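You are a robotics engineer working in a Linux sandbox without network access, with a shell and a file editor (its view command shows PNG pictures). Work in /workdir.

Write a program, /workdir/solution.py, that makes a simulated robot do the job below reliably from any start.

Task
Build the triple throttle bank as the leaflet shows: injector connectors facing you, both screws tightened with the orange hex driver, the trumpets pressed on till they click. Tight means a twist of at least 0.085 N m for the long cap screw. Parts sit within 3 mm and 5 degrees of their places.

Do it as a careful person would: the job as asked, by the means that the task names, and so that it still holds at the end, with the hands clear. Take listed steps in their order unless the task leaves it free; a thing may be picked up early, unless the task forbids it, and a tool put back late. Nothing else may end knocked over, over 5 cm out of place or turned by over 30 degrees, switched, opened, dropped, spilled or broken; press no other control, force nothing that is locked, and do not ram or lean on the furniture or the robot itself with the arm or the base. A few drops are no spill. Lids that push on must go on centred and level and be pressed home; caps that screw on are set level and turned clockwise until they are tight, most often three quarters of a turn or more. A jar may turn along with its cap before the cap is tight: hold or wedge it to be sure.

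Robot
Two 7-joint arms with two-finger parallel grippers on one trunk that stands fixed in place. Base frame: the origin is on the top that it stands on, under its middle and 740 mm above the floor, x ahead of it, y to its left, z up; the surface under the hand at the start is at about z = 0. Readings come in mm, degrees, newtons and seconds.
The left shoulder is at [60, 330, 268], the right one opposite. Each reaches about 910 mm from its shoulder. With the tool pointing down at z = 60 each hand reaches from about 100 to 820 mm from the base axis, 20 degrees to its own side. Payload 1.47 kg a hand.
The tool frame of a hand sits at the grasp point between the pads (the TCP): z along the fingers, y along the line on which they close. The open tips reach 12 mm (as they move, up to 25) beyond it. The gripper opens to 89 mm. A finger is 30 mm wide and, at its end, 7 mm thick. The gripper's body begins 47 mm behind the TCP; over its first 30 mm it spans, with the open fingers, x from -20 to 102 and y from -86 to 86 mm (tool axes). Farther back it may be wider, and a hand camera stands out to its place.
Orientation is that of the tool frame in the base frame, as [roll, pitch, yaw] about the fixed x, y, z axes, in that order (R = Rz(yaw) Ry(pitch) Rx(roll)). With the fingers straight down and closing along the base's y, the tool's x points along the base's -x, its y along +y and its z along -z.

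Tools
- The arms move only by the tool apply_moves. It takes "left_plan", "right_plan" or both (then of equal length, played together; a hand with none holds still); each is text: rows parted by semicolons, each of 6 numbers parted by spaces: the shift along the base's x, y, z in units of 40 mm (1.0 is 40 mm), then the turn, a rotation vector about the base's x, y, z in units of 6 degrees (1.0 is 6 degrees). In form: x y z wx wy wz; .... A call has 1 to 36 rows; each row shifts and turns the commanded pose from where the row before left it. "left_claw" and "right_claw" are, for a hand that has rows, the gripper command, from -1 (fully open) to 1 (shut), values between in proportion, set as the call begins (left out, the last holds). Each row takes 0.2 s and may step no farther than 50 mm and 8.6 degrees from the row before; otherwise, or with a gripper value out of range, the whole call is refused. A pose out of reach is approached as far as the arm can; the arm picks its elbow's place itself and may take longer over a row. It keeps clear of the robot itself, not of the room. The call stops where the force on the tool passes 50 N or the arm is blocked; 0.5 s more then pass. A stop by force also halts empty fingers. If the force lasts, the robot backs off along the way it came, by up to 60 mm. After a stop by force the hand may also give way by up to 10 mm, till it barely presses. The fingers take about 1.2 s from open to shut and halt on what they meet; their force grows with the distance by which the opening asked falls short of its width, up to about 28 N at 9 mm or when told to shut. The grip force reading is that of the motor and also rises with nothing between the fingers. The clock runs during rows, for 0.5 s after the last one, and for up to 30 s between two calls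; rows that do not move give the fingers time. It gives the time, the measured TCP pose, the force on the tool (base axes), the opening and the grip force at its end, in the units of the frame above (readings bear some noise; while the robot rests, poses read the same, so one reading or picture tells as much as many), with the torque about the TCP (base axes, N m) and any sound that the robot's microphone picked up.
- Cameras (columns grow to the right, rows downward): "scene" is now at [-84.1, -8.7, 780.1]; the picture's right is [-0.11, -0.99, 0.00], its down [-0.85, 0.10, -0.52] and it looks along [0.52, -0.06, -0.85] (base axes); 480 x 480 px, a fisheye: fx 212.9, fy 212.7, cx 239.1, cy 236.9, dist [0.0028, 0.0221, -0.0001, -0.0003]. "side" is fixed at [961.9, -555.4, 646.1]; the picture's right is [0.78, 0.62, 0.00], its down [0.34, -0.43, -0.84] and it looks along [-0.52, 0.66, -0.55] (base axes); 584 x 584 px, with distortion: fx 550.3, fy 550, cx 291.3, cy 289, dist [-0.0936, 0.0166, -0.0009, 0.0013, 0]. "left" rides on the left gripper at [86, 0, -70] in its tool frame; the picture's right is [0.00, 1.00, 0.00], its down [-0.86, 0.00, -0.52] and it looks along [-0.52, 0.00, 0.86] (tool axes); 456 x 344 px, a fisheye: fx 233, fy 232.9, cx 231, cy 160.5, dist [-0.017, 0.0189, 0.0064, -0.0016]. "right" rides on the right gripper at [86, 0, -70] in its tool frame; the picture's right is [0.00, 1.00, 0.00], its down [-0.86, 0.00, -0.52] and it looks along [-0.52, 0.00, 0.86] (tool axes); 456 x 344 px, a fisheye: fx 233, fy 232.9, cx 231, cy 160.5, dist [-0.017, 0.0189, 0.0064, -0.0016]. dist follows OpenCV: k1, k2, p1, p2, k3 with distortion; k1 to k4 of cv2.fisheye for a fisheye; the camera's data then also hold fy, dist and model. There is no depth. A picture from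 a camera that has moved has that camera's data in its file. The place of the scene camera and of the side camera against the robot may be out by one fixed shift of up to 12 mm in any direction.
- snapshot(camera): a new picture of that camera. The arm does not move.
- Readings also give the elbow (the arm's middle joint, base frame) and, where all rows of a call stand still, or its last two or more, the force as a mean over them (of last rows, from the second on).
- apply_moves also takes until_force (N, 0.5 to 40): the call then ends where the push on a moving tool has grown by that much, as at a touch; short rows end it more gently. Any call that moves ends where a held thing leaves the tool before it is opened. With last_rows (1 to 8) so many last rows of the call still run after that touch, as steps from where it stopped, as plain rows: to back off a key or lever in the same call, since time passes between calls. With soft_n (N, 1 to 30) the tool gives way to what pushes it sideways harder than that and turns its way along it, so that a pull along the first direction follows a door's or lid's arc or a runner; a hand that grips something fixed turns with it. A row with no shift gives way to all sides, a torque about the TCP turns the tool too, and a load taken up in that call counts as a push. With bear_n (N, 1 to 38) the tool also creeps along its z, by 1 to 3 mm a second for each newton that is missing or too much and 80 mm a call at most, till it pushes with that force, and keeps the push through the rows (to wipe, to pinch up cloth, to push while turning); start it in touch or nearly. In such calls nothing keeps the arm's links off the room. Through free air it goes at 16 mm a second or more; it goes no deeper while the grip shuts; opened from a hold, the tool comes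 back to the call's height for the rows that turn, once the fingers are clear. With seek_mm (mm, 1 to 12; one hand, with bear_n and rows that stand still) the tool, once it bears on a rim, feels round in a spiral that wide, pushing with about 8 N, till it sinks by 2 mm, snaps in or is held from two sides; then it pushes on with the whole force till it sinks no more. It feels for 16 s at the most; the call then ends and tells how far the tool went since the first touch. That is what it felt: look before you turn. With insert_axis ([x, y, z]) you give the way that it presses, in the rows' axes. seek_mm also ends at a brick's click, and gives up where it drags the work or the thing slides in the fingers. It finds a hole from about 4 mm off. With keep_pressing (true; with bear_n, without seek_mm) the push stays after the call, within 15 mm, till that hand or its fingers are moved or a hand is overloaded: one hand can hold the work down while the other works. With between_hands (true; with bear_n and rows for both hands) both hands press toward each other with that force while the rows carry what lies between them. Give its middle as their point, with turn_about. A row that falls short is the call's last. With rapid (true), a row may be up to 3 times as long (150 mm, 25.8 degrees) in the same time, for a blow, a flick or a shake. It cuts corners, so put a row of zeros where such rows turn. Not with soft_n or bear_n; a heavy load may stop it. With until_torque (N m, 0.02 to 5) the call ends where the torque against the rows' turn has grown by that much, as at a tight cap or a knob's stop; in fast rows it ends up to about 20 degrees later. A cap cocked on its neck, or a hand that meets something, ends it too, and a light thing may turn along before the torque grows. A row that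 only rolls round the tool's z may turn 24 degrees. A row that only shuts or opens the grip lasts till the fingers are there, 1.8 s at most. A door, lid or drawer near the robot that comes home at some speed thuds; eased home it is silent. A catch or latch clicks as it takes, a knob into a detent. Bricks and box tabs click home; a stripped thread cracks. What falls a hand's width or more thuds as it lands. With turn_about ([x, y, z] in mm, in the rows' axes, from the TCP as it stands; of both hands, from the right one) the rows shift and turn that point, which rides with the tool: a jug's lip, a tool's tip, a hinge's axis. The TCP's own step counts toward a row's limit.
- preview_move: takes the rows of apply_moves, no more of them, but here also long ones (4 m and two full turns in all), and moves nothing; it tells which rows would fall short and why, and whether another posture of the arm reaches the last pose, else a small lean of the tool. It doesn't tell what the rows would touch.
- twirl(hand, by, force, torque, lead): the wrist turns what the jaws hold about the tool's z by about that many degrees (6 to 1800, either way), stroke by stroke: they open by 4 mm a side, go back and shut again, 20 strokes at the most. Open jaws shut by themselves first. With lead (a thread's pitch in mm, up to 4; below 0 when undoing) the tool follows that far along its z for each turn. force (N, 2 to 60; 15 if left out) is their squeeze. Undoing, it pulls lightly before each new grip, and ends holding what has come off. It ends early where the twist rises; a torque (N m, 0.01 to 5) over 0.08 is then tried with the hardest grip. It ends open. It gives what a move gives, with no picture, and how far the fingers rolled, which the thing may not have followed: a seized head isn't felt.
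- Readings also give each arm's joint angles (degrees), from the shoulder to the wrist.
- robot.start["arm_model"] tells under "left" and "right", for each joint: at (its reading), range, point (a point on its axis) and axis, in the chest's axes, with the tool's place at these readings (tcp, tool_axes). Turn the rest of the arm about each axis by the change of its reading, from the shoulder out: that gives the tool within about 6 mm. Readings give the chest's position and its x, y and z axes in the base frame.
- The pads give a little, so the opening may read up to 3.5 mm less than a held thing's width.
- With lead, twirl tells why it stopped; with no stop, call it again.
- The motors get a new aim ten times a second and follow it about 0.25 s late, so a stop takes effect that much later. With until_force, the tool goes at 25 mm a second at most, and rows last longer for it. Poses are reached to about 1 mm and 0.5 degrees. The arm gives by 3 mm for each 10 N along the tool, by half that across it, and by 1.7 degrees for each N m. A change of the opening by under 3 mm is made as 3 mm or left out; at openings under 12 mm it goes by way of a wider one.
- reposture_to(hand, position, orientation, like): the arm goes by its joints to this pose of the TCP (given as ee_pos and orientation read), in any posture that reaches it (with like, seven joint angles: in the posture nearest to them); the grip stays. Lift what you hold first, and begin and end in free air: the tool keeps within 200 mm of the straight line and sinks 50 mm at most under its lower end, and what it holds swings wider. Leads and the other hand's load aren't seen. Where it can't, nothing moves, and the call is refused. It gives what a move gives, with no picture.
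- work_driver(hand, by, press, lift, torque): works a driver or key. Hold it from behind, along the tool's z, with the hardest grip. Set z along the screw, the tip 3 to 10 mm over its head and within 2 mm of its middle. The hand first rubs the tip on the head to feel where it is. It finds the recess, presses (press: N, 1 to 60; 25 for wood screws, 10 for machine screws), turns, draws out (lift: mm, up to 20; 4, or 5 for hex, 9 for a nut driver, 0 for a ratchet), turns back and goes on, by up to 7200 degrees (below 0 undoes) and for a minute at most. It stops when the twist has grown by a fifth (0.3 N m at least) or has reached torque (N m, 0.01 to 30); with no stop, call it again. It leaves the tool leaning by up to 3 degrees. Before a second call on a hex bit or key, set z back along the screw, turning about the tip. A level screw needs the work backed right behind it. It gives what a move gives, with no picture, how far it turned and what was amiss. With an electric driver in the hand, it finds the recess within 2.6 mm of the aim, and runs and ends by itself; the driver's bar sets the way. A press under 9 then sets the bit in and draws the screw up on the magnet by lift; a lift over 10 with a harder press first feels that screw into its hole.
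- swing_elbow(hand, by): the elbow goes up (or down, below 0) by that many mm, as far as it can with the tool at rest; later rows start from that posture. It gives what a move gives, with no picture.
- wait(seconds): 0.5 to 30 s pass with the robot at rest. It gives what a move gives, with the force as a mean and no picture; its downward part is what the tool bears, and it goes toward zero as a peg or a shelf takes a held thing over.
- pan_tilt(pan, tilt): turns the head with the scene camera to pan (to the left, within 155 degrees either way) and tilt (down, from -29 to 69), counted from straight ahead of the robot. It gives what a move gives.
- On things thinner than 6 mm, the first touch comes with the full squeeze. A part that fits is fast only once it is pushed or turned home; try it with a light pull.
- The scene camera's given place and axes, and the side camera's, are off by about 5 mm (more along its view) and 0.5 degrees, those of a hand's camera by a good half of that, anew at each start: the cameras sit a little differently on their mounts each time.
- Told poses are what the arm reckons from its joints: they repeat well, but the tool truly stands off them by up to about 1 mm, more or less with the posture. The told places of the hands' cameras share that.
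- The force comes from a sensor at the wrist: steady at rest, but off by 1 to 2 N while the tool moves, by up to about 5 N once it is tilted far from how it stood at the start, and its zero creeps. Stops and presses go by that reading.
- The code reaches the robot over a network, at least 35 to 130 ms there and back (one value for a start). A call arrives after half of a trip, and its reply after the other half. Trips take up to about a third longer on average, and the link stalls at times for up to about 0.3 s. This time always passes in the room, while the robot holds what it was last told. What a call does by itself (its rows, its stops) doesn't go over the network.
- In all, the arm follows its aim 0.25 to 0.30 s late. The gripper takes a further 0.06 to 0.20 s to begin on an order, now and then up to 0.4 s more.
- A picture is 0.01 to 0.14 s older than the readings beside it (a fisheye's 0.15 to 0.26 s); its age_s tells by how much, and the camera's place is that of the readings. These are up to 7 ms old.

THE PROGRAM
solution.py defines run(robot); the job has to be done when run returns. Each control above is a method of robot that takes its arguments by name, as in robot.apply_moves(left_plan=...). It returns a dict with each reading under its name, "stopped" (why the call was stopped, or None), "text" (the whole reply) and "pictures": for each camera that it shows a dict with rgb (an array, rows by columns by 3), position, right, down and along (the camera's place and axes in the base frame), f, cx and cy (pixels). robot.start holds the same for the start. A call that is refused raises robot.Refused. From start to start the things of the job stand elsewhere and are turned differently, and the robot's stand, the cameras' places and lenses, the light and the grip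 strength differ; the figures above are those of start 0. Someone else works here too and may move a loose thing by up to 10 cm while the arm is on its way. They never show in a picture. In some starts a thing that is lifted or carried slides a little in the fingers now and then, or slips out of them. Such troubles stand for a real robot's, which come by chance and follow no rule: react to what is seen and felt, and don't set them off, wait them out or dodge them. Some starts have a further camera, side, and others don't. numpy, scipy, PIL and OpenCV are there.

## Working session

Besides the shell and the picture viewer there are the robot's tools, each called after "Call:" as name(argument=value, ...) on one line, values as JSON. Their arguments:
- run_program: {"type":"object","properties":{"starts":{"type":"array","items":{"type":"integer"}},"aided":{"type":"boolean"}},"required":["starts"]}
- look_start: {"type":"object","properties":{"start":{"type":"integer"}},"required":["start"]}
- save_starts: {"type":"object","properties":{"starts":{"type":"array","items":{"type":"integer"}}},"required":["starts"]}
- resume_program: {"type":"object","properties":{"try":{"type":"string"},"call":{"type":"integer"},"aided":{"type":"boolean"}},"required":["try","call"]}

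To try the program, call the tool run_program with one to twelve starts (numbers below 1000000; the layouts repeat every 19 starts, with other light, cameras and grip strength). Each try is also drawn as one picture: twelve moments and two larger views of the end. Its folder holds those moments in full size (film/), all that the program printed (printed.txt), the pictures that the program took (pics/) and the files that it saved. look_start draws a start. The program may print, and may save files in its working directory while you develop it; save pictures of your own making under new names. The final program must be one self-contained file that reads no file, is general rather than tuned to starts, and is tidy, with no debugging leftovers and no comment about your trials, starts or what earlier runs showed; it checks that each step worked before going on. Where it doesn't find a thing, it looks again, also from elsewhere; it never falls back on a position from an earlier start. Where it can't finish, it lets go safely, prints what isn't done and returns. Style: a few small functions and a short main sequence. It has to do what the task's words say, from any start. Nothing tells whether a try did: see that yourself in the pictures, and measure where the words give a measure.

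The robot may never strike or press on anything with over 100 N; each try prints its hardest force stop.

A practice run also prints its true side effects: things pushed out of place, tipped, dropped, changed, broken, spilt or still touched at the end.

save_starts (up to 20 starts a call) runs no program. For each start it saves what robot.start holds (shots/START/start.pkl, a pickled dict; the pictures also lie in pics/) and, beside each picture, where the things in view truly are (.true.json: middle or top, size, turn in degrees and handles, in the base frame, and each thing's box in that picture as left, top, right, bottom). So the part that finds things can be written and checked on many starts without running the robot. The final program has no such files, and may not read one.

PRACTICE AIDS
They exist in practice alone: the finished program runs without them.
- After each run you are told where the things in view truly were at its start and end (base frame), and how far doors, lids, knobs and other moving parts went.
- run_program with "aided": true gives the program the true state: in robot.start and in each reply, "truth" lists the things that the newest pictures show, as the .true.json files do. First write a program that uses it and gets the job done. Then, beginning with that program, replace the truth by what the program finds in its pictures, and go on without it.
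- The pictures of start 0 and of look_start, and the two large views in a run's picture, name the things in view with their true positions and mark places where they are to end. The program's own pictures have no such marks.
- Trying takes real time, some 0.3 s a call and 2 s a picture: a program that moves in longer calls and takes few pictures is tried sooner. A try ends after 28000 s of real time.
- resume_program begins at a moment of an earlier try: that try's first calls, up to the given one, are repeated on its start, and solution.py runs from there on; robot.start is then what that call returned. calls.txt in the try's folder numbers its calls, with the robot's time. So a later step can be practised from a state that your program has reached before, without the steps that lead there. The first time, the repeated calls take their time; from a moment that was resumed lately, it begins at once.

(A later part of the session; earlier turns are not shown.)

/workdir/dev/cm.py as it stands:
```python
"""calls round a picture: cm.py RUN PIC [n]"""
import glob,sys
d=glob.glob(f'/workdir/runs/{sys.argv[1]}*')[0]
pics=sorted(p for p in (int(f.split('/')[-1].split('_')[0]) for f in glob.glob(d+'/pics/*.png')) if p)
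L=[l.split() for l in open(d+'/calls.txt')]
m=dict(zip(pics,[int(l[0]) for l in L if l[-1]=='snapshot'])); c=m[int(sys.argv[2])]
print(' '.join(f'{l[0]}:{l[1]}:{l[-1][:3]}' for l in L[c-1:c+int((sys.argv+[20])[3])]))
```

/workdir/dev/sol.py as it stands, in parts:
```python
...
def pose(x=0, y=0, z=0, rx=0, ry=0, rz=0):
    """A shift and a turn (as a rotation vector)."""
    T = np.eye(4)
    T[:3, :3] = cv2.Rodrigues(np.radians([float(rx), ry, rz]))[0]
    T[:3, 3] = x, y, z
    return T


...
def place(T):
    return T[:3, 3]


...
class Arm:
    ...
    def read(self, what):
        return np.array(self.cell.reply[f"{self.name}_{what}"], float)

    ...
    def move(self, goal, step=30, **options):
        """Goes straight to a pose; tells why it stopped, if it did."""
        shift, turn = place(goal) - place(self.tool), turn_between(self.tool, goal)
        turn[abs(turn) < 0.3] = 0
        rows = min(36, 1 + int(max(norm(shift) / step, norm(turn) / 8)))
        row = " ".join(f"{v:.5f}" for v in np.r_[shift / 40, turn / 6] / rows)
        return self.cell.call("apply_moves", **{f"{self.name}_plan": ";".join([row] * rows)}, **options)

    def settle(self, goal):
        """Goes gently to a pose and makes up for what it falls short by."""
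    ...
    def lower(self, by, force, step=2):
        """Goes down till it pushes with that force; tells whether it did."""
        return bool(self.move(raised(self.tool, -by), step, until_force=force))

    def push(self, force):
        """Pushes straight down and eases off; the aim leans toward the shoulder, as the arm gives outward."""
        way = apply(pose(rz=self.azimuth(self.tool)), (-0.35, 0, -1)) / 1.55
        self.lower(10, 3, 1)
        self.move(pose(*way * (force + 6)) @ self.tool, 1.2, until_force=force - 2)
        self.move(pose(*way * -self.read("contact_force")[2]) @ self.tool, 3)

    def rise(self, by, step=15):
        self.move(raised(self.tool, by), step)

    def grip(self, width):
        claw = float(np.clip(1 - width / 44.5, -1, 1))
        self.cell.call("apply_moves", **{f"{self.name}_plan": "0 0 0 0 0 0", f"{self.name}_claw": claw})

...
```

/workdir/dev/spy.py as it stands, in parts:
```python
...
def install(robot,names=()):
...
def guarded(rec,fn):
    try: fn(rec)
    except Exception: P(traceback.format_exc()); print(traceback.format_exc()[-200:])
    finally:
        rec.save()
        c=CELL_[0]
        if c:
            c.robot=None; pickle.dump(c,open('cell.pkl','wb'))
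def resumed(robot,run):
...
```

View /workdir/my/cr.png

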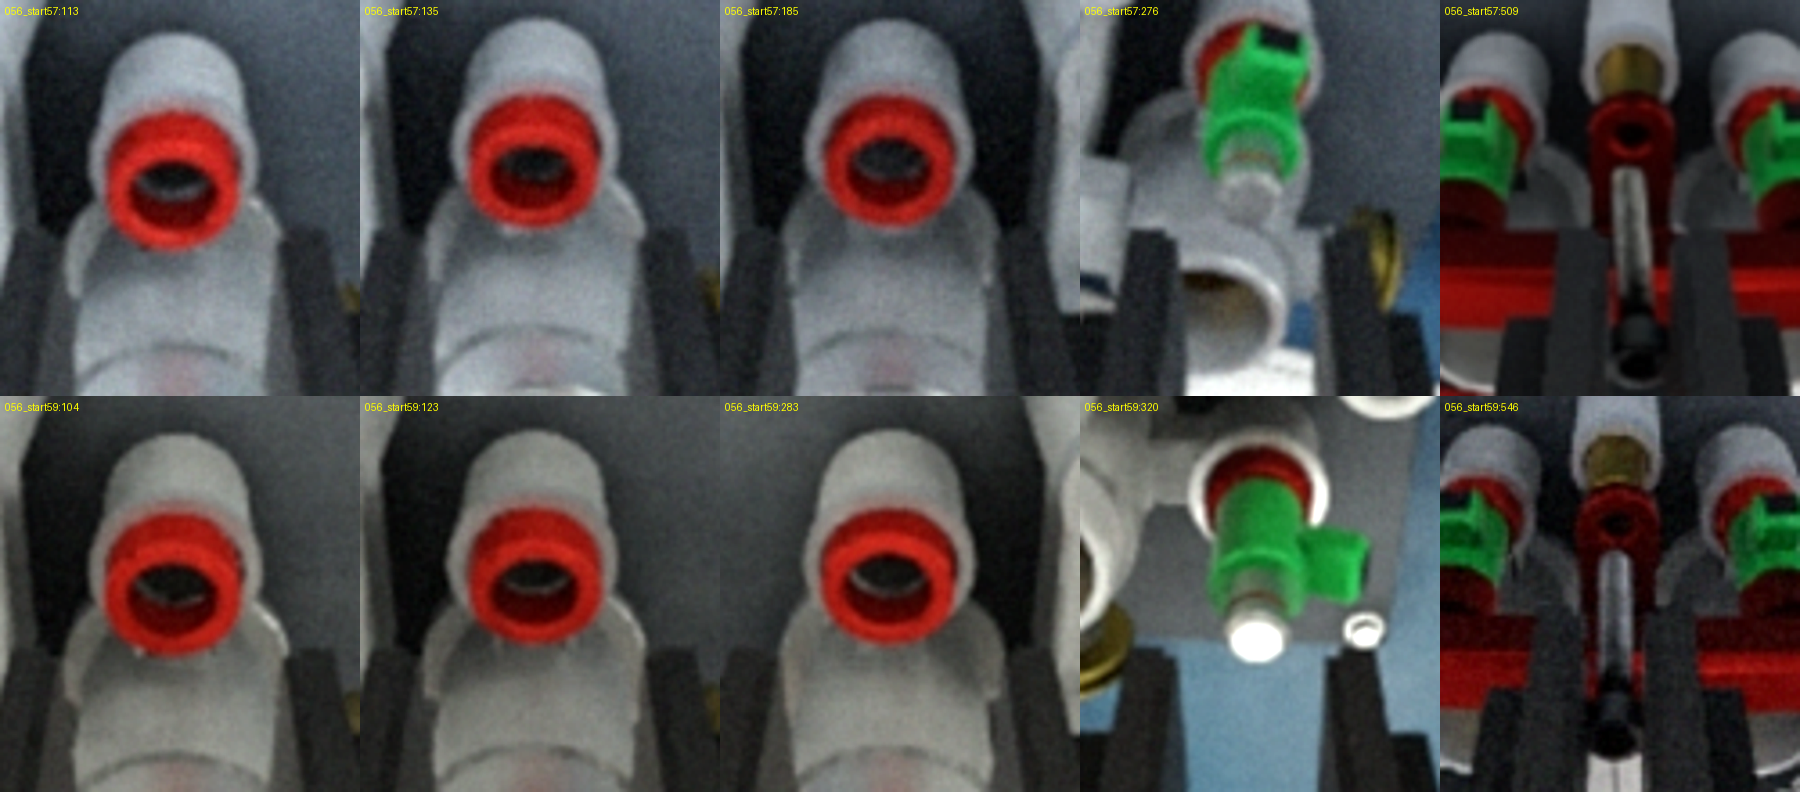

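```bash
cd /workdir; cat > solution.py <<'E'
import sys; sys.path.insert(0,'/workdir/dev')
import sol, spy
from sol import *
def show(r,a,tag):
    r2=r.snapshot(camera='right')
    print(tag,place(a.tool).round(1),a.read('contact_force'),[(t['name'].split()[-1],t['centre'],t['tilt'],t['foot_top_z']) for t in r2['truth'] if abs(t['centre'][0]-452)<12 and abs(t['centre'][1]-place(a.tool)[1])<15])
def go(robot):
    c=spy.resumed(robot,'052_start38'); a=c.arms[0]; c.arm=a
    show(robot,a,'start')
    for f in (12,18,24,30):
        a.push(f); show(robot,a,f)
    a.grip(21); a.rise(40,10); show(robot,a,'free')
def run(robot): spy.guarded(spy.install(robot), go)
E
```

```text
(no output)
```

Call:
resume_program(try="056_start57", call=239, aided=true)

```text
start 57: the program ran to its end; ended at 311 s after 20 calls; force stops 0; side effects: none; picture: runs/058_start57/film.png
truly, at the start (base frame, mm): seat seal middle [520.0, -141.0, 6.0], turned 170.0 degrees; rail injector middle [486.0, -298.0, 34.0], turned 125.0 degrees; seat seal middle [526.0, -53.0, 6.0], turned -125.0 degrees; rail injector middle [448.0, -90.0, 34.0], turned 101.0 degrees; seat seal middle [607.0, -121.0, 6.0], turned 161.0 degrees; rail injector middle [300.0, -252.0, 34.0], turned -69.0 degrees; rail spacer middle [560.0, 48.0, 15.0], turned -28.0 degrees; rail spacer middle [385.0, -102.0, 15.0], turned -65.0 degrees; fuel rail middle [617.0, 83.0, 16.0], turned 91.0 degrees; long cap screw middle [490.0, 303.0, 30.0], turned 90.0 degrees; long cap screw middle [490.0, 347.0, 30.0], turned 90.0 degrees; intake trumpet middle [409.0, 280.0, 23.0], turned 95.0 degrees; intake trumpet middle [471.0, 534.0, 23.0], turned 142.0 degrees; intake trumpet middle [527.0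, 221.0, 23.0], turned -44.0 degrees; triple bank leaflet middle [227.0, 3.0, 133.0], turned 83.0 degrees; large hex driver middle [570.0, 425.0, 80.0], turned 90.0 degrees
truly, at the end (base frame, mm): seat seal middle [450.0, -5.0, 51.0], turned 154.0 degrees; rail injector middle [486.0, -298.0, 34.0], turned 125.0 degrees; seat seal middle [450.0, 75.0, 51.0], turned -128.0 degrees; rail injector middle [457.0, -5.0, 69.0], turned 91.0 degrees; seat seal middle [450.0, 155.0, 51.0], turned 143.0 degrees; rail injector middle [300.0, -252.0, 34.0], turned -69.0 degrees; rail spacer middle [560.0, 48.0, 15.0], turned -28.0 degrees; rail spacer middle [385.0, -102.0, 15.0], turned -65.0 degrees; fuel rail middle [617.0, 83.0, 16.0], turned 91.0 degrees; long cap screw middle [490.0, 303.0, 30.0], turned 90.0 degrees; long cap screw middle [490.0, 347.0, 30.0], turned 90.0 degrees; intake trumpet middle [409.0, 280.0, 23.0], turned 95.0 degrees; intake trumpet middle [471.0, 534.0, 23.0], turned 142.0 degrees; intake trumpet middle [527.0, 221.0, 23.0], turned -44.0 degrees; triple bank leaflet middle [227.0, 3.0, 133.0], turned 83.0 degrees; large hex driver middle [570.0, 425.0, 80.0], turned 90.0 degrees
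start [450.   -5.2 115.7] [ 0.9 -0.2  0.4] [('seal', [450.0, -5.0, 52.0], 0, [45.0, 58.0]), ('injector', [458.0, -5.0, 70.0], 0, [35.0, 104.0])]
12 [449.3  -5.3 115.5] [ 0.4 -0.4  0.4] [('seal', [450.0, -5.0, 51.0], 0, [45.0, 57.0]), ('injector', [457.0, -5.0, 69.0], 0, [35.0, 103.0])]
18 [449.5  -5.  115. ] [1.3 0.1 0.6] [('seal', [450.0, -5.0, 51.0], 0, [45.0, 57.0]), ('injector', [457.0, -5.0, 69.0], 0, [35.0, 103.0])]
24 [449.7  -4.8 115. ] [0.8 0.  0.2] [('seal', [450.0, -5.0, 51.0], 0, [45.0, 57.0]), ('injector', [457.0, -5.0, 69.0], 0, [35.0, 103.0])]
30 [449.6  -5.2 112.9] [ 1.4  1.6 -1.4] [('seal', [450.0, -5.0, 51.0], 0, [45.0, 57.0]), ('injector', [457.0, -5.0, 69.0], 0, [35.0, 104.0])]
free [449.2  -5.1 153.9] [ 0.3 -0.5  0.6] [('seal', [450.0, -5.0, 51.0], 0, [45.0, 57.0]), ('injector', [457.0, -5.0, 69.0], 0, [35.0, 103.0])]
```

Call:
resume_program(try="056_start59", call=277, aided=true)

```text
start 59: the program ran to its end; ended at 378 s after 20 calls; force stops 0; side effects: none; picture: runs/059_start59/film.png
truly, at the start (base frame, mm): seat seal middle [481.0, -207.0, 6.0], turned 26.0 degrees; rail injector middle [482.0, -442.0, 34.0], turned 102.0 degrees; seat seal middle [616.0, -122.0, 6.0], turned -103.0 degrees; rail injector middle [610.0, -223.0, 34.0], turned 153.0 degrees; seat seal middle [221.0, -348.0, 6.0], turned -172.0 degrees; rail injector middle [299.0, -462.0, 34.0], turned -89.0 degrees; rail spacer middle [581.0, -294.0, 15.0], turned 137.0 degrees; rail spacer middle [526.0, -110.0, 15.0], turned 101.0 degrees; fuel rail middle [604.0, 64.0, 16.0], turned 94.0 degrees; long cap screw middle [490.0, 203.0, 30.0], turned 90.0 degrees; long cap screw middle [490.0, 247.0, 30.0], turned 90.0 degrees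; intake trumpet middle [426.0, 152.0, 23.0], turned -34.0 degrees; intake trumpet middle [285.0, 290.0, 23.0], turned 53.0 degrees; intake trumpet middle [390.0, 268.0, 23.0], turned 78.0 degrees; large hex driver middle [570.0, 325.0, 80.0], turned 90.0 degrees; triple bank leaflet middle [228.0, -74.0, 133.0], turned 97.0 degrees
truly, at the end (base frame, mm): seat seal middle [450.0, -25.0, 51.0], turned -78.0 degrees; rail injector middle [482.0, -442.0, 34.0], turned 102.0 degrees; seat seal middle [450.0, -105.0, 51.0], turned -119.0 degrees; rail injector middle [610.0, -223.0, 34.0], turned 153.0 degrees; seat seal middle [450.0, 55.0, 51.0], turned 174.0 degrees; rail injector middle [457.0, -106.0, 69.0], turned 89.0 degrees; rail spacer middle [581.0, -294.0, 15.0], turned 137.0 degrees; rail spacer middle [526.0, -110.0, 15.0], turned 101.0 degrees; fuel rail middle [604.0, 64.0, 16.0], turned 94.0 degrees; long cap screw middle [490.0, 203.0, 30.0], turned 90.0 degrees; long cap screw middle [490.0, 247.0, 30.0], turned 90.0 degrees; intake trumpet middle [426.0, 152.0, 23.0], turned -34.0 degrees; intake trumpet middle [285.0, 290.0, 23.0], turned 53.0 degrees; intake trumpet middle [390.0, 268.0, 23.0], turned 78.0 degrees; triple bank leaflet middle [228.0, -74.0, 133.0], turned 97.0 degrees; large hex driver middle [570.0, 325.0, 80.0], turned 90.0 degrees
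start [449.8 -98.9 116.5] [0.2 0.1 0.1] [('seal', [450.0, -106.0, 52.0], 2, [45.0, 58.0]), ('injector', [457.0, -105.0, 70.0], 0, [36.0, 104.0])]
12 [449.3 -99.2 116.2] [ 1.1  0.  -0.3] [('seal', [450.0, -106.0, 52.0], 1, [45.0, 58.0]), ('injector', [457.0, -106.0, 70.0], 1, [35.0, 104.0])]
18 [449.2 -99.1 115.7] [ 0.7  0.7 -0.6] [('seal', [450.0, -106.0, 51.0], 1, [45.0, 57.0]), ('injector', [457.0, -106.0, 69.0], 1, [35.0, 103.0])]
24 [449.2 -99.1 115.6] [ 1.6  1.7 -1. ] [('seal', [450.0, -105.0, 51.0], 0, [45.0, 57.0]), ('injector', [457.0, -106.0, 69.0], 1, [35.0, 103.0])]
30 [449.  -99.3 112.5] [ 1.6  2.  -0.4] [('seal', [450.0, -105.0, 51.0], 0, [45.0, 57.0]), ('injector', [457.0, -106.0, 69.0], 0, [35.0, 103.0])]
free [448.6 -99.6 152.7] [ 0.7  0.  -0.3] [('seal', [450.0, -105.0, 51.0], 0, [45.0, 57.0]), ('injector', [457.0, -106.0, 69.0], 1, [35.0, 103.0])]
```

```bash
cd /workdir; python3 dev/cm.py 056_start57 509 12; python3 dev/cm.py 056_start59 546 12; cat > solution.py <<'E'
import sys; sys.path.insert(0,'/workdir/dev')
import sol, spy
from sol import *
def show(r,a,tag):
    r2=r.snapshot(camera='left')
    print(tag,place(a.tool).round(1),a.read('contact_force'),[(t['name'].split()[-1][:3],t['centre'],t['yaw'],t['tilt']) for t in r2['truth'] if t['name'].split()[-1] in('screw','rail') and abs(t['centre'][1]-place(a.tool)[1])<65])
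def go(robot):
    c=spy.resumed(robot,'052_start38'); a=c.arms[1]; c.arm=a
    show(robot,a,'start'); T=a.tool
    for s in [(0,0),(0.8,0),(0.4,0.7),(-0.4,0.7),(-0.8,0),(-0.4,-0.7),(0.4,-0.7)]:
        a.settle(pose(*s)@T); a.lower(20,6,1.5); show(robot,a,s); a.move(pose(*s)@T,5)
def run(robot): spy.guarded(spy.install(robot), go)
E
```

```text
464:552.2:sna 465:553.5:app 466:554.3:app 467:555.1:app 468:556.8:app 469:557.6:app 470:558.4:app 471:560.3:app 472:561.1:app 473:561.9:app 474:562.7:app 475:563.5:app 476:565.3:app
497:617.9:sna 498:619.1:app 499:621.3:app 500:622.1:app 501:624.0:app 502:624.8:app 503:625.7:app 504:626.5:app 505:628.5:app 506:629.3:app 507:631.2:app 508:632.0:app 509:632.9:app
```

```bash
cd /workdir && cp solution.py my/exp_pecks.py 2>/dev/null; cp dev/sol.py solution.py && md5sum solution.py && wc -l src/* && cat my/exp_pecks.py
```

```text
70393d22f1914758bca3d8f72b9acd68  solution.py
   83 src/a_geometry.py
  132 src/b_things.py
  197 src/c_vision.py
   80 src/d_search.py
  226 src/e_arm.py
  236 src/f_cell.py
  294 src/g_handling.py
  237 src/h_steps.py
 1485 total
import sys; sys.path.insert(0,'/workdir/dev')
import sol, spy
from sol import *
def show(r,a,tag):
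    r2=r.snapshot(camera='left')
    print(tag,place(a.tool).round(1),a.read('contact_force'),[(t['name'].split()[-1][:3],t['centre'],t['yaw'],t['tilt']) for t in r2['truth'] if t['name'].split()[-1] in('screw','rail') and abs(t['centre'][1]-place(a.tool)[1])<65])
def go(robot):
    c=spy.resumed(robot,'052_start38'); a=c.arms[1]; c.arm=a
    show(robot,a,'start'); T=a.tool
    for s in [(0,0),(0.8,0),(0.4,0.7),(-0.4,0.7),(-0.8,0),(-0.4,-0.7),(0.4,-0.7)]:
        a.settle(pose(*s)@T); a.lower(20,6,1.5); show(robot,a,s); a.move(pose(*s)@T,5)
def run(robot): spy.guarded(spy.install(robot), go)
```

```bash
cd /workdir && cat src/h_steps.py
```

```text
# ---------------------------------------------------------------- the leaflet's steps

TWIST = 0.17  # N m, twice what the screws need


def body_seen(arm, view):
    """The body's pose as the arm sees it in its present posture."""
    view = view.without(arm.cell.built + ([arm.carried] if arm.held else []))
    body, share = fit_body([view], arm.body, (1.5, 1.5, 0, 0, 0, 0.3), reach=4)
    return body if share > 0.3 else arm.body


def offer(arm, home, depth):
    """Holds the part over its place on the body; gives the tool pose that would bring it home."""
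    kind = arm.held.kind
    yaws = [0] if kind in (INJECTOR, RAIL) else ANY_YAW
    tools = [arm.body @ home @ pose(rz=yaw) @ inv(arm.held.pose) for yaw in yaws]
    tool = roomiest(arm, [(abs(heading(T)) / 30, T) for T in tools], kind.grip.width + RELEASE_GAP)
    if tool is None:
        raise Trouble(f"there is no room to mount the {kind.name}")
    goal = inv(arm.body) @ tool @ arm.held.pose
    arm.travel(raised(tool, depth + 40))
    arm.move(raised(tool, depth + 18), 5, until_force=8)
    view = check_hold(arm)
    if slant(arm.held.pose) > 3:
        raise Trouble(f"the {kind.name} has slid askew in the fingers")
    return body_seen(arm, view) @ goal @ inv(arm.held.pose)


def reach_for(cell, tips, width):
    """Brings the tips of the empty hand, at an opening, to a point on the body; gives the arm."""
    arm, local = cell.arm, raised(down(*tips), reach_of_tips(width))
    arm.grip(width)
    arm.travel(raised(arm.body @ local, 50))
    tool = body_seen(arm, arm.look()) @ local
    arm.settle(raised(tool, 20))
    arm.settle(tool)
    return arm


def seen_at(arm, kind, home):
    """Looks at a part in its place on the body; gives its pose against that place."""
    view = arm.look()
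    place_seen = body_seen(arm, view) @ home
    view = view.without([p for p in arm.cell.built if p.kind is RAIL and kind is INJECTOR])
    seen = fit_part([view], Part(kind, place_seen), (0.7, 0.7, 3, 0, 0, 0 if kind.round else 9), reach=5)
    if seen.score < 0.3 or view.coverage(seen) < 0.2:
        raise Trouble(f"the {kind.name} is not in its place")
    return inv(place_seen) @ seen.pose


def fit_loosely(cell, kind, home, depth, spare=5):
    """Mounts a part as far as it sinks into its place by itself; gives its pose against that place."""
    arm = fetch(cell, kind)
    with suppress(Dropped):  # it may have dropped into its place
        feel_in(arm, offer(arm, home, depth), depth, spare)
        let_go(arm, 40)
    seen = seen_at(arm, kind, home)
    cell.add(Part(kind, arm.body @ home))
    return seen


def press_seal(cell, at, force):
    """Pushes on a seal in the full grip, since finger tips would sink into the rubber."""
    arm = reach_for(cell, (*at, 53.5), 31)
    arm.grip(0)
    arm.push(force)
    if arm.width < 11:  # it has rolled onto its edge and is held by its faces
        cell.built.pop()
        arm.held = Part(SEAL.fallen[0], inv(arm.tool) @ arm.body @ pose(*at, 42.5, rz=90))
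        raise Trouble("the seal has rolled over")
    arm.grip(31)
    arm.rise(40)


def fit_seal(cell, at):
    empty = len(cell.built) == SEATS.index(at)
    if empty and fit_loosely(cell, SEAL, pose(*at, 48), 3, 6)[2, 3] < -2.4:
        return  # it has gone home by itself
    for force in (28, 36):
        press_seal(cell, at, force)
        if seen_at(cell.arm, SEAL, pose(*at, 45))[2, 3] < 0.7:
            return
    raise Trouble("the seal does not go home")


def make_room(cell, _):
    """Takes the rail away from the body's front, where the parts to come would hem it in."""
    if within(cell.body, place(cell.find(RAIL).pose), 105, 200):
        put_back(fetch(cell, RAIL))


def fit_injector(cell, at):
    fit_loosely(cell, INJECTOR, pose(*at, 35), 22)


def fit_spacer(cell, at):
    fit_loosely(cell, SPACER, pose(*at, 60), 6, 2.4)


def fit_rail(cell, at):
    fit_loosely(cell, RAIL, pose(*at, 90), 13)


def fit_screw(cell, at):
    fit_loosely(cell, SCREW, pose(*at, 56.5), 38.5)


def upright(arm, tool):
    """The upright tool pose that has the driver's tip where the given one has it."""
    T = down(0, 0, 0, heading(tool))
    return pose(*(place(tool @ arm.held.pose) - place(T @ arm.held.pose))) @ T


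def drive(arm):
    """Works the driver till it stops; tells whether its tip is then where a screwed-down head has it."""
    for _ in range(8):
        if arm.cell.call("work_driver", hand=arm.name, by=3600, press=10, lift=5, torque=TWIST - 0.03):
            return 93 < arm.carried.pose[2, 3] < 100
        arm.move(upright(arm, arm.tool))
    return False


def twist(arm):
    """Turns the driver on by small steps till the wrist feels the wanted twist; gives the twist."""
    arm.rise(-2)
    for _ in range(8):
        arm.move(arm.tool @ pose(rz=3))
        felt = arm.read("wrist_torque")[2]
        if felt > TWIST:
            break
    arm.move(arm.tool @ pose(rz=-2))
    return felt


def tighten(cell, at):
    arm = cell.arm if cell.arm.held else fetch(cell, DRIVER)
    for _ in range(3):
        tool = offer(arm, pose(*at, 107.5), 52)  # at that height the bit shows against the rail
        arm.settle(raised(upright(arm, tool), 4))
        tight = drive(arm) and twist(arm) > TWIST
        arm.rise(15, 3)
        arm.rise(35)
        if tight:
            return
    raise Trouble("the screw is not tight")


def return_driver(cell, _):
    for _ in range(4):
        if cell.arm.held:
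            put_back(cell.arm)
        if cell.find(DRIVER).kind is DRIVER:
            return
        pick_up(cell, DRIVER)
    raise Trouble("the driver is not back in its stand")


def face_connector(cell, at):
    """Sets an injector's connector straight between the fingers."""
    arm = reach_for(cell, (at[0] + 29, at[1], 73), 26)
    arm.grip(10)
    pinched = 12 < arm.width < 14.5
    arm.grip(26)
    arm.rise(60)
    if not pinched or abs(heading(seen_at(arm, INJECTOR, pose(*at, 35)))) > 7:
        raise Trouble("the connector does not face the front")


def fit_trumpet(cell, at):
    cell.sounds = ""
    fit_loosely(cell, TRUMPET, pose(*at, 76), 7.5, 2.5)


def press_trumpet(cell, at):
    """Presses on a trumpet's rim with the finger tips till it clicks."""
    arm = reach_for(cell, (*at, 126), 37)
    for force in (24, 32, 40):
        if "snap" not in cell.sounds:
            arm.push(force)
    arm.rise(30)
    if "snap" not in cell.sounds:
        raise Trouble("the trumpet did not click")
    seen_at(arm, TRUMPET, pose(*at, 75))


# ---------------------------------------------------------------- the job

STEPS = [("looking over the bench", [None], [lambda cell, _: cell.survey()]),
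         ("the seals", SEATS, [fit_seal]),
         ("making room round the rail", [None], [make_room]),
         ("the injectors", SEATS, [fit_injector]),
         ("the spacers", POSTS, [fit_spacer]),
         ("the rail", [(0, 0)], [fit_rail]),
         ("putting the screws in", POSTS, [fit_screw]),
         ("tightening the screws", POSTS, [tighten]),
         ("putting the driver back", [None], [return_driver]),
         ("setting the connectors straight", SEATS, [face_connector]),
         ("the trumpets", BORES, [fit_trumpet, press_trumpet])]


def recover(cell, _=None):
    """Lifts the hands clear and puts back what they hold."""
    for arm in cell.arms:
        room, room_above = arm.hand_room(arm.tool), arm.hand_room(raised(arm.tool, 60))
        if arm.tool[2, 3] < (260 if arm.held or room < 8 else 70) and room_above >= min(room, 3):
            arm.rise(60, 10)
        if arm.held:
            put_back(arm)


def withdraw(cell, _):
    recover(cell)
    for arm in cell.arms:
        arm.park()


def persist(cell, step, at, tries=10):
    """Does a step, starting it afresh after any trouble; tells whether it worked."""
    for attempt in range(tries):
        try:
            if attempt:
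                recover(cell)
            step(cell, at)
            return True
        except (Trouble, ValueError, cv2.error) as trouble:  # a poor picture may defeat a fit
            print(f"Trouble: {trouble}.")
    return False


def run(robot):
    cell = Cell(robot)
    for done, (_, places, steps) in enumerate(STEPS):
        if not all(persist(cell, step, at) for at in places for step in steps):
            print("Not done:", ", ".join(words for words, *_ in STEPS[done:]))
            break
    persist(cell, withdraw, None)
```

```bash
cd /workdir && cat src/g_handling.py
```

```text
# ---------------------------------------------------------------- taking and setting down

CLEAR_HEIGHT = 85  # finger tips at this height pass over all loose parts but the driver
TAKE_GAP, RELEASE_GAP = 12, 9  # how much wider than a part the fingers open
# Ways to put the finger tips on a part, as (lean, shift, roll); leaning further would ground the camera.
TOUCHES = [(0, -9, 0), (0, 9, 0)] + [(lean, 15 * np.sign(lean), roll)
                                     for lean in (0, 25, 42, -25, -42, -55) for roll in (0, -20, 20, -40, 40)
                                     if lean + abs(roll) < 70]
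PECKS = [(0, 0)] + [p[:2] for r, n in ((0.8, 6), (1.6, 10), (2.5, 14)) for p in circle(r, 0, n=n)]


def roomiest(arm, options, width=None, suits=lambda T: True):
    """Of (cost, tool pose) options, one that the arm reaches from above with room round the hand."""
    rooms = [min(arm.hand_room(T, width), 10) for _, T in options]
    for room, (_, T) in sorted(zip(rooms, options), key=lambda o: o[1][0] - o[0]):
        if (room > 1 and all(arm.hand_room(raised(T, z), width) > min(room, 6) - 1 for z in (40, 80))
                and all(arm.posture(raised(T, z)) is not None for z in (0, 80)) and suits(T)):
            return T
    return None


def grasps(kind):
    """Ways to take a kind of part, as (turn, lean, shift on the pads): the wanted ones, then makeshifts.

    A fallen part is taken aslant from its top end, so that a quarter turn of the hand stands it up.
    """
    if kind is not kind.standing:
        return ([(0, 38, 15), (180, -52, -15)],
                [(yaw, lean, 15 * np.sign(lean)) for yaw in (0, 180) for lean in (0, 12, -12, 24, -24)])
    yaws = kind.grip.yaws if kind in (RAIL, DRIVER) else ANY_YAW
    leaning = [(yaw, lean, shift + 8 * np.sign(lean))
               for yaw, lean, shift in product(yaws, (0, 10, 20, 30, -15), kind.grip.shifts)]
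    return (list(product(kind.grip.yaws, [0], kind.grip.shifts)),
            [way for way in leaning if abs(way[2]) < 10 or kind is RAIL])


def tips_at(point, width, yaw, lean, shift, roll=0):
    """The tool pose that has the finger tips at a point, shifted along their edge; with roll, the lower tip."""
    T = down(0, 0, 0, yaw, lean) @ pose(rx=roll)
    return pose(*(point - apply(T, (shift, np.sign(roll) * (width / 2 + 7), reach_of_tips(width))))) @ T


def best_grasp(arm, part, ways):
    """The best tool pose for taking a part, if there is any; one that has failed comes last."""
    grip, options = part.kind.grip, []
    for yaw, lean, shift in ways:
        dip = (15 * np.sign(lean) - shift) * np.sin(np.radians(lean))  # of the fingers' lower corner
        lift = max(0, dip + min(2, grip.tips) - grip.tips)
        T = tips_at(apply(part.pose, (0, 0, grip.tips + lift)), grip.width, heading(part.pose) + yaw, lean, shift)
        failed = any(norm(place(T) - place(old)) < 20 and norm(turn_between(T, old)) < 25
                     for old in arm.cell.tried)
        awkward = abs(wrap(heading(T) - arm.azimuth(T))) / 40 + abs(wrap(yaw)) / 60
        options.append((awkward + abs(lean) / 4 + abs(shift) ** 0.5 + lift + 20 * failed, T))
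    with arm.cell.ignoring(part):
        return roomiest(arm, options, grip.width + TAKE_GAP)


def plan_grasp(arm, part):
    """A tool pose for taking a part, in the part's frame, and whether the part can be mounted from it."""
    for makeshift, ways in enumerate(grasps(part.kind)):
        if (tool := best_grasp(arm, part, ways)) is not None:
            return inv(part.pose) @ tool, not makeshift and part.kind is part.kind.standing
    return None, False


def above(part, hold, by):
    """The tool pose of a grasp, raised till the finger tips are that far over the part."""
    return raised(part.pose @ hold, part.kind.height - part.kind.grip.tips + by)


def sight(arm, part, attempt):
    """Looks for a part where it was last seen; gives it as it is now, or None."""
    top, kind = apply(part.pose, (0, 0, part.kind.height)), part.kind.standing
    views = [arm.view_pose(top, arm.azimuth(part.pose) + yaw, 220, lean)
             for lean in (0, 12, 24, 36) for yaw in np.roll((0, -30, 30), attempt)]
    with suppress(StopIteration):
        arm.travel(next(T for T in views if arm.hand_room(T) > 15 and arm.posture(T) is not None))
    view = arm.look()
    arm.cell.forget(part)
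    arm.cell.note(view, kind)
    near = [p for p in arm.cell.parts if p.kind.standing is kind and norm(place(p.pose) - place(part.pose)) < 40]
    if not near and view.coverage(part) > 0.6 and (seen := fit_part([view], part)).score > 0.5:
        return arm.cell.renew(part, seen)  # it touches something of its colour
    if not near and view.coverage(part) > 0.3 and part.score > -0.5:
        arm.cell.renew(part, part._replace(score=part.score - 0.6))  # it gets a look from another side
    return min(near, key=lambda p: norm(place(p.pose) - place(part.pose)), default=None)


def draw_out(arm, part):
    """Draws a hemmed-in part toward the open bench, with the finger tips on top of it, and never back."""
    def openness(way):
        gaps = cdist(points[:, :2] + way[:2], cell.obstacles[:, :2]).min(1)
        reach = norm((top + way - arm.points0[1])[:2])
        return np.log(gaps + 1).mean() - max(300 - reach, reach - 560, 0) / 35

    cell, width = arm.cell, 37 * (part.kind.standing is TRUMPET)
    points = apply(part.pose, part.kind.corners)[::5]
    level = points[:, 2].max()
    top = np.r_[points[points[:, 2] > level - 5].mean(0)[:2], level]
    cell.tried.clear()
    with cell.ignoring(part):
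        ways = [way for way in circle(15, 0) if cell.is_open(top + 8 * way) and way @ cell.drawn > -1]
        way = cell.drawn = 2.5 * max(ways, key=openness, default=np.zeros(3))
        options = [(abs(yaw) / 40 + np.abs(touch) @ (0.2, 1, 1), tips_at(top, width, yaw, *touch))
                   for yaw in ANY_YAW for touch in TOUCHES]
        tool = roomiest(arm, options, width + 1, lambda T: arm.hand_room(pose(*way) @ T, width + 1) > 1
                        and arm.way_to(raised(T, CLEAR_HEIGHT)) is not None)
    if tool is None or part.kind.sunk:
        raise Trouble(f"the {part.kind.name} at {place(part.pose)[:2].round()} cannot be reached")
    arm.grip(width)
    arm.travel(raised(tool, CLEAR_HEIGHT))
    arm.settle(raised(tool, 25))
    if arm.lower(23 + part.kind.height, 3, 1):
        arm.rise(-2, 1)
        arm.move(pose(*way) @ arm.tool, 3, until_force=12)
    arm.rise(CLEAR_HEIGHT, 10)
    cell.renew(part, part._replace(pose=pose(*way / 2) @ part.pose))


def connector_shows(view, T):
    """Whether an upright injector's connector is where its pose has it."""
    barrel, connector = INJECTOR.solids
    drawn = view.draw([connector], T) & ~view.draw([barrel, *INJECTOR.front], T) & view.clear
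    return 2 * np.count_nonzero(view.mask("green") & drawn) >= np.count_nonzero(drawn)


def close_in(arm, part, hold):
    """Brings the open hand over a part, looking as it comes; gives the part, or None if it is gone."""
    arm.grip(part.kind.grip.width + TAKE_GAP)
    for go, by in ((arm.travel, max(30, CLEAR_HEIGHT - part.kind.height)), (arm.settle, 10)):
        go(above(part, hold, by))
        view = arm.look()
        seen = fit_part([view], part, reach=5)
        backward = part.kind is INJECTOR and not connector_shows(view, seen.pose)
        if seen.score < 0.4 or view.coverage(seen) < 0.3 or backward:
            arm.cell.forget(part)
            arm.cell.note(view)
            return None
        part = arm.cell.renew(part, seen)
    return part


def fills_hand(arm, kind):
    """Whether the opening suits a kind of part; a soft one gives, and a fallen one may be caught anywhere."""
    spare = 17 if kind.grip.squeeze else 3.5 if kind is kind.standing else 0.45 * kind.grip.width
    return abs(arm.width - kind.grip.width) < spare


def take(arm, part, hold):
    """Grips a part, notes how it sits in the hand and lifts it."""
    arm.settle(above(part, hold, 10))
    arm.settle(part.pose @ hold)
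    arm.grip(part.kind.grip.squeeze)
    if not fills_hand(arm, part.kind):
        arm.grip(part.kind.grip.width + TAKE_GAP)
        raise Trouble(f"the {part.kind.name} was missed")
    arm.cell.tried, arm.cell.drawn = [], np.zeros(3)
    arm.cell.forget(part)
    arm.cell.holder = part.pose if part.kind.sunk else arm.cell.holder
    hold = inv(arm.tool) @ fit_part([arm.look()], part, reach=4).pose
    arm.held = Part(part.kind, pose(y=-hold[1, 3]) @ hold)  # the fingers centre it
    arm.rise(10, 4)
    arm.rise(70)


def tipped_to_bit(view, T, pads):
    """The held driver, tipped between the pads so that it ends where the dark line of its bit does."""
    def off_end(T):
        return norm(view.project(place(T) + 2 * pads[:3, 0]) - view.project(line[end]))

    T = fit([view], BIT.edges, BIT.colour, T, (0, 0, 0, 1, 0, 0), pads, 4)[0]
    line = apply(T, block([0], [0], np.arange(40, -45, -0.5)))
    across = np.outer((-6, 6, -1, 0, 1), pads[:3, 1])
    red = sample(view.rgb[..., 0], view.project(line + across[:, None]))
    beside, along = red[:2].min(0), red[2:].min(0)
    ends = np.flatnonzero(along > np.maximum((np.median(along[:40]) + beside) / 2, 20))
    if len(ends) == 0 or beside[end := ends[0]] < 26:  # the ground behind it is too dark
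        return T
    return min((pads @ pose(ry=a) @ inv(pads) @ T for a in np.arange(-12, 12, 0.2)), key=off_end)


def check_hold(arm):
    """Looks whether the held part is still there, and allows for any sliding; gives the picture."""
    view, (kind, T, _) = arm.look(), arm.carried
    if not fills_hand(arm, kind) or kind.grip.squeeze and view.coverage(arm.carried) < 0.2:
        arm.held = None
        raise Dropped(f"the {kind.name} slipped out of the fingers")
    pads = view.tool @ pose(*apply(arm.held.pose, (0, 0, kind.grip.tips + 6)))
    if kind is DRIVER:
        for _ in range(2):
            T, _ = fit([view], kind.edges, kind.colour, T, (0, 0, 6, 0, 0, 0), pads, 12)
            T = tipped_to_bit(view, T, pads)
    else:
        freedom = (0.3, 0.3, 6, 0, 6 * (kind.height > kind.span), 0)
        seen, share = fit([view], kind.edges, kind.colour, T, freedom, pads, 12)
        pixels = norm(view.project(place(seen)) - view.project(place(T)))
        T = seen if share > 0.5 and (T[2, 3] - seen[2, 3] > 2.5 or pixels > 4) else T
    arm.held = Part(kind, inv(view.tool) @ T)
    return view


def feel_in(arm, tool, depth, spare, force=6):
    """Lowers the held part into a hole, trying round about, till it is within spare of the tool pose."""
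    hover = depth + 4
    for shift in PECKS:
        arm.settle(raised(pose(*shift) @ tool, hover))
        arm.lower(hover + 2, force, 1.5)
        short = arm.tool[2, 3] - tool[2, 3]
        if short < spare:
            return
        hover = max(depth, short) + 3
        arm.rise(hover - short, 5)
    raise Trouble(f"the {arm.held.kind.name} does not go in")


def let_go(arm, lift):
    width, arm.held = arm.held.kind.grip.width, None
    arm.grip(width + RELEASE_GAP)
    arm.rise(lift, 10)


def as_it_rests(held):
    """The held part in the best way of resting that the hand can turn it to."""
    standing = held.kind.standing
    for kind in (standing, *standing.fallen):
        T = held.pose @ held.kind.frame @ inv(kind.frame)
        if T[2, 2] < -0.53:
            return Part(kind, T @ inv(held.kind.poise) if kind is standing else T)
    return held


def resting_place(arm):
    """The held part as it may rest in its holder, or else on a free spot of the bench, easy to take."""
    def easy(T):
        return kind.sunk or ((abs(apply(T @ hold, kind.corners)[:, :2]) < BENCH).all()
                             and best_grasp(arm, Part(kind, T @ hold), grasps(kind)[0]) is not None
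                             and arm.way_to(raised(T, 80)) is not None)

    kind, hold, _ = as_it_rests(arm.held)
    spots = [arm.cell.holder] if kind.sunk else arm.cell.free_spots(arm)
    options = [(rank / 8 + abs(yaw) / 20, spot @ pose(rz=yaw) @ inv(hold))
               for rank, spot in enumerate(spots) for yaw in ANY_YAW]
    tool = roomiest(arm, [(cost + abs(heading(T)) / 30, T) for cost, T in options],
                    arm.width + RELEASE_GAP if kind.sunk else None, easy)
    if tool is None:
        raise Trouble(f"there is no room to set the {kind.name} down")
    return Part(kind, tool @ hold)


def put_back(arm):
    part = resting_place(arm)
    arm.travel(raised(part.pose @ inv(as_it_rests(arm.held).pose), 80 + part.kind.sunk / 2))
    check_hold(arm)
    tool = part.pose @ inv(as_it_rests(arm.held).pose)
    if part.kind.sunk:
        feel_in(arm, tool, part.kind.sunk, 7)
    elif not arm.move(raised(tool, 14), 5, until_force=5):
        arm.lower(20, 3, 1)
    elif arm.tool[2, 3] > tool[2, 3] + 25 + part.kind.span / 4:
        arm.cell.tried.append(tool)
        raise Trouble(f"something lies where the {part.kind.name} was to be set down")
    let_go(arm, CLEAR_HEIGHT)
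    arm.cell.parts.append(part)
    arm.cell.update_obstacles()


def pick_up(cell, kind):
    """Gets a part of a kind into a hand; tells whether it can be mounted as it is held."""
    for attempt in range(8):
        part = cell.find(kind)
        arm = cell.arm_for(cell.holder if kind.sunk and part.kind is not kind else part.pose)
        if part.kind is not SCREW and (part := sight(arm, part, attempt)) is None:
            continue
        hold, final = plan_grasp(arm, part)
        failures = sum(norm((place(T) - place(part.pose))[:2]) < 40 for T in cell.tried)
        if hold is None or failures > 2 and not part.kind.sunk:
            draw_out(arm, part)
            continue
        cell.tried.append(part.pose @ hold)
        if part := close_in(arm, part, hold):
            take(arm, part, hold)
            return final
    raise Trouble(f"no {kind.name} could be picked up")


def fetch(cell, kind):
    """Takes a part, setting it down and taking it anew till it can be mounted; gives the arm."""
    for _ in range(5):
        if pick_up(cell, kind):
            return cell.arm
        put_back(cell.arm)
    raise Trouble(f"the {kind.name} cannot be got upright into the hand")
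```

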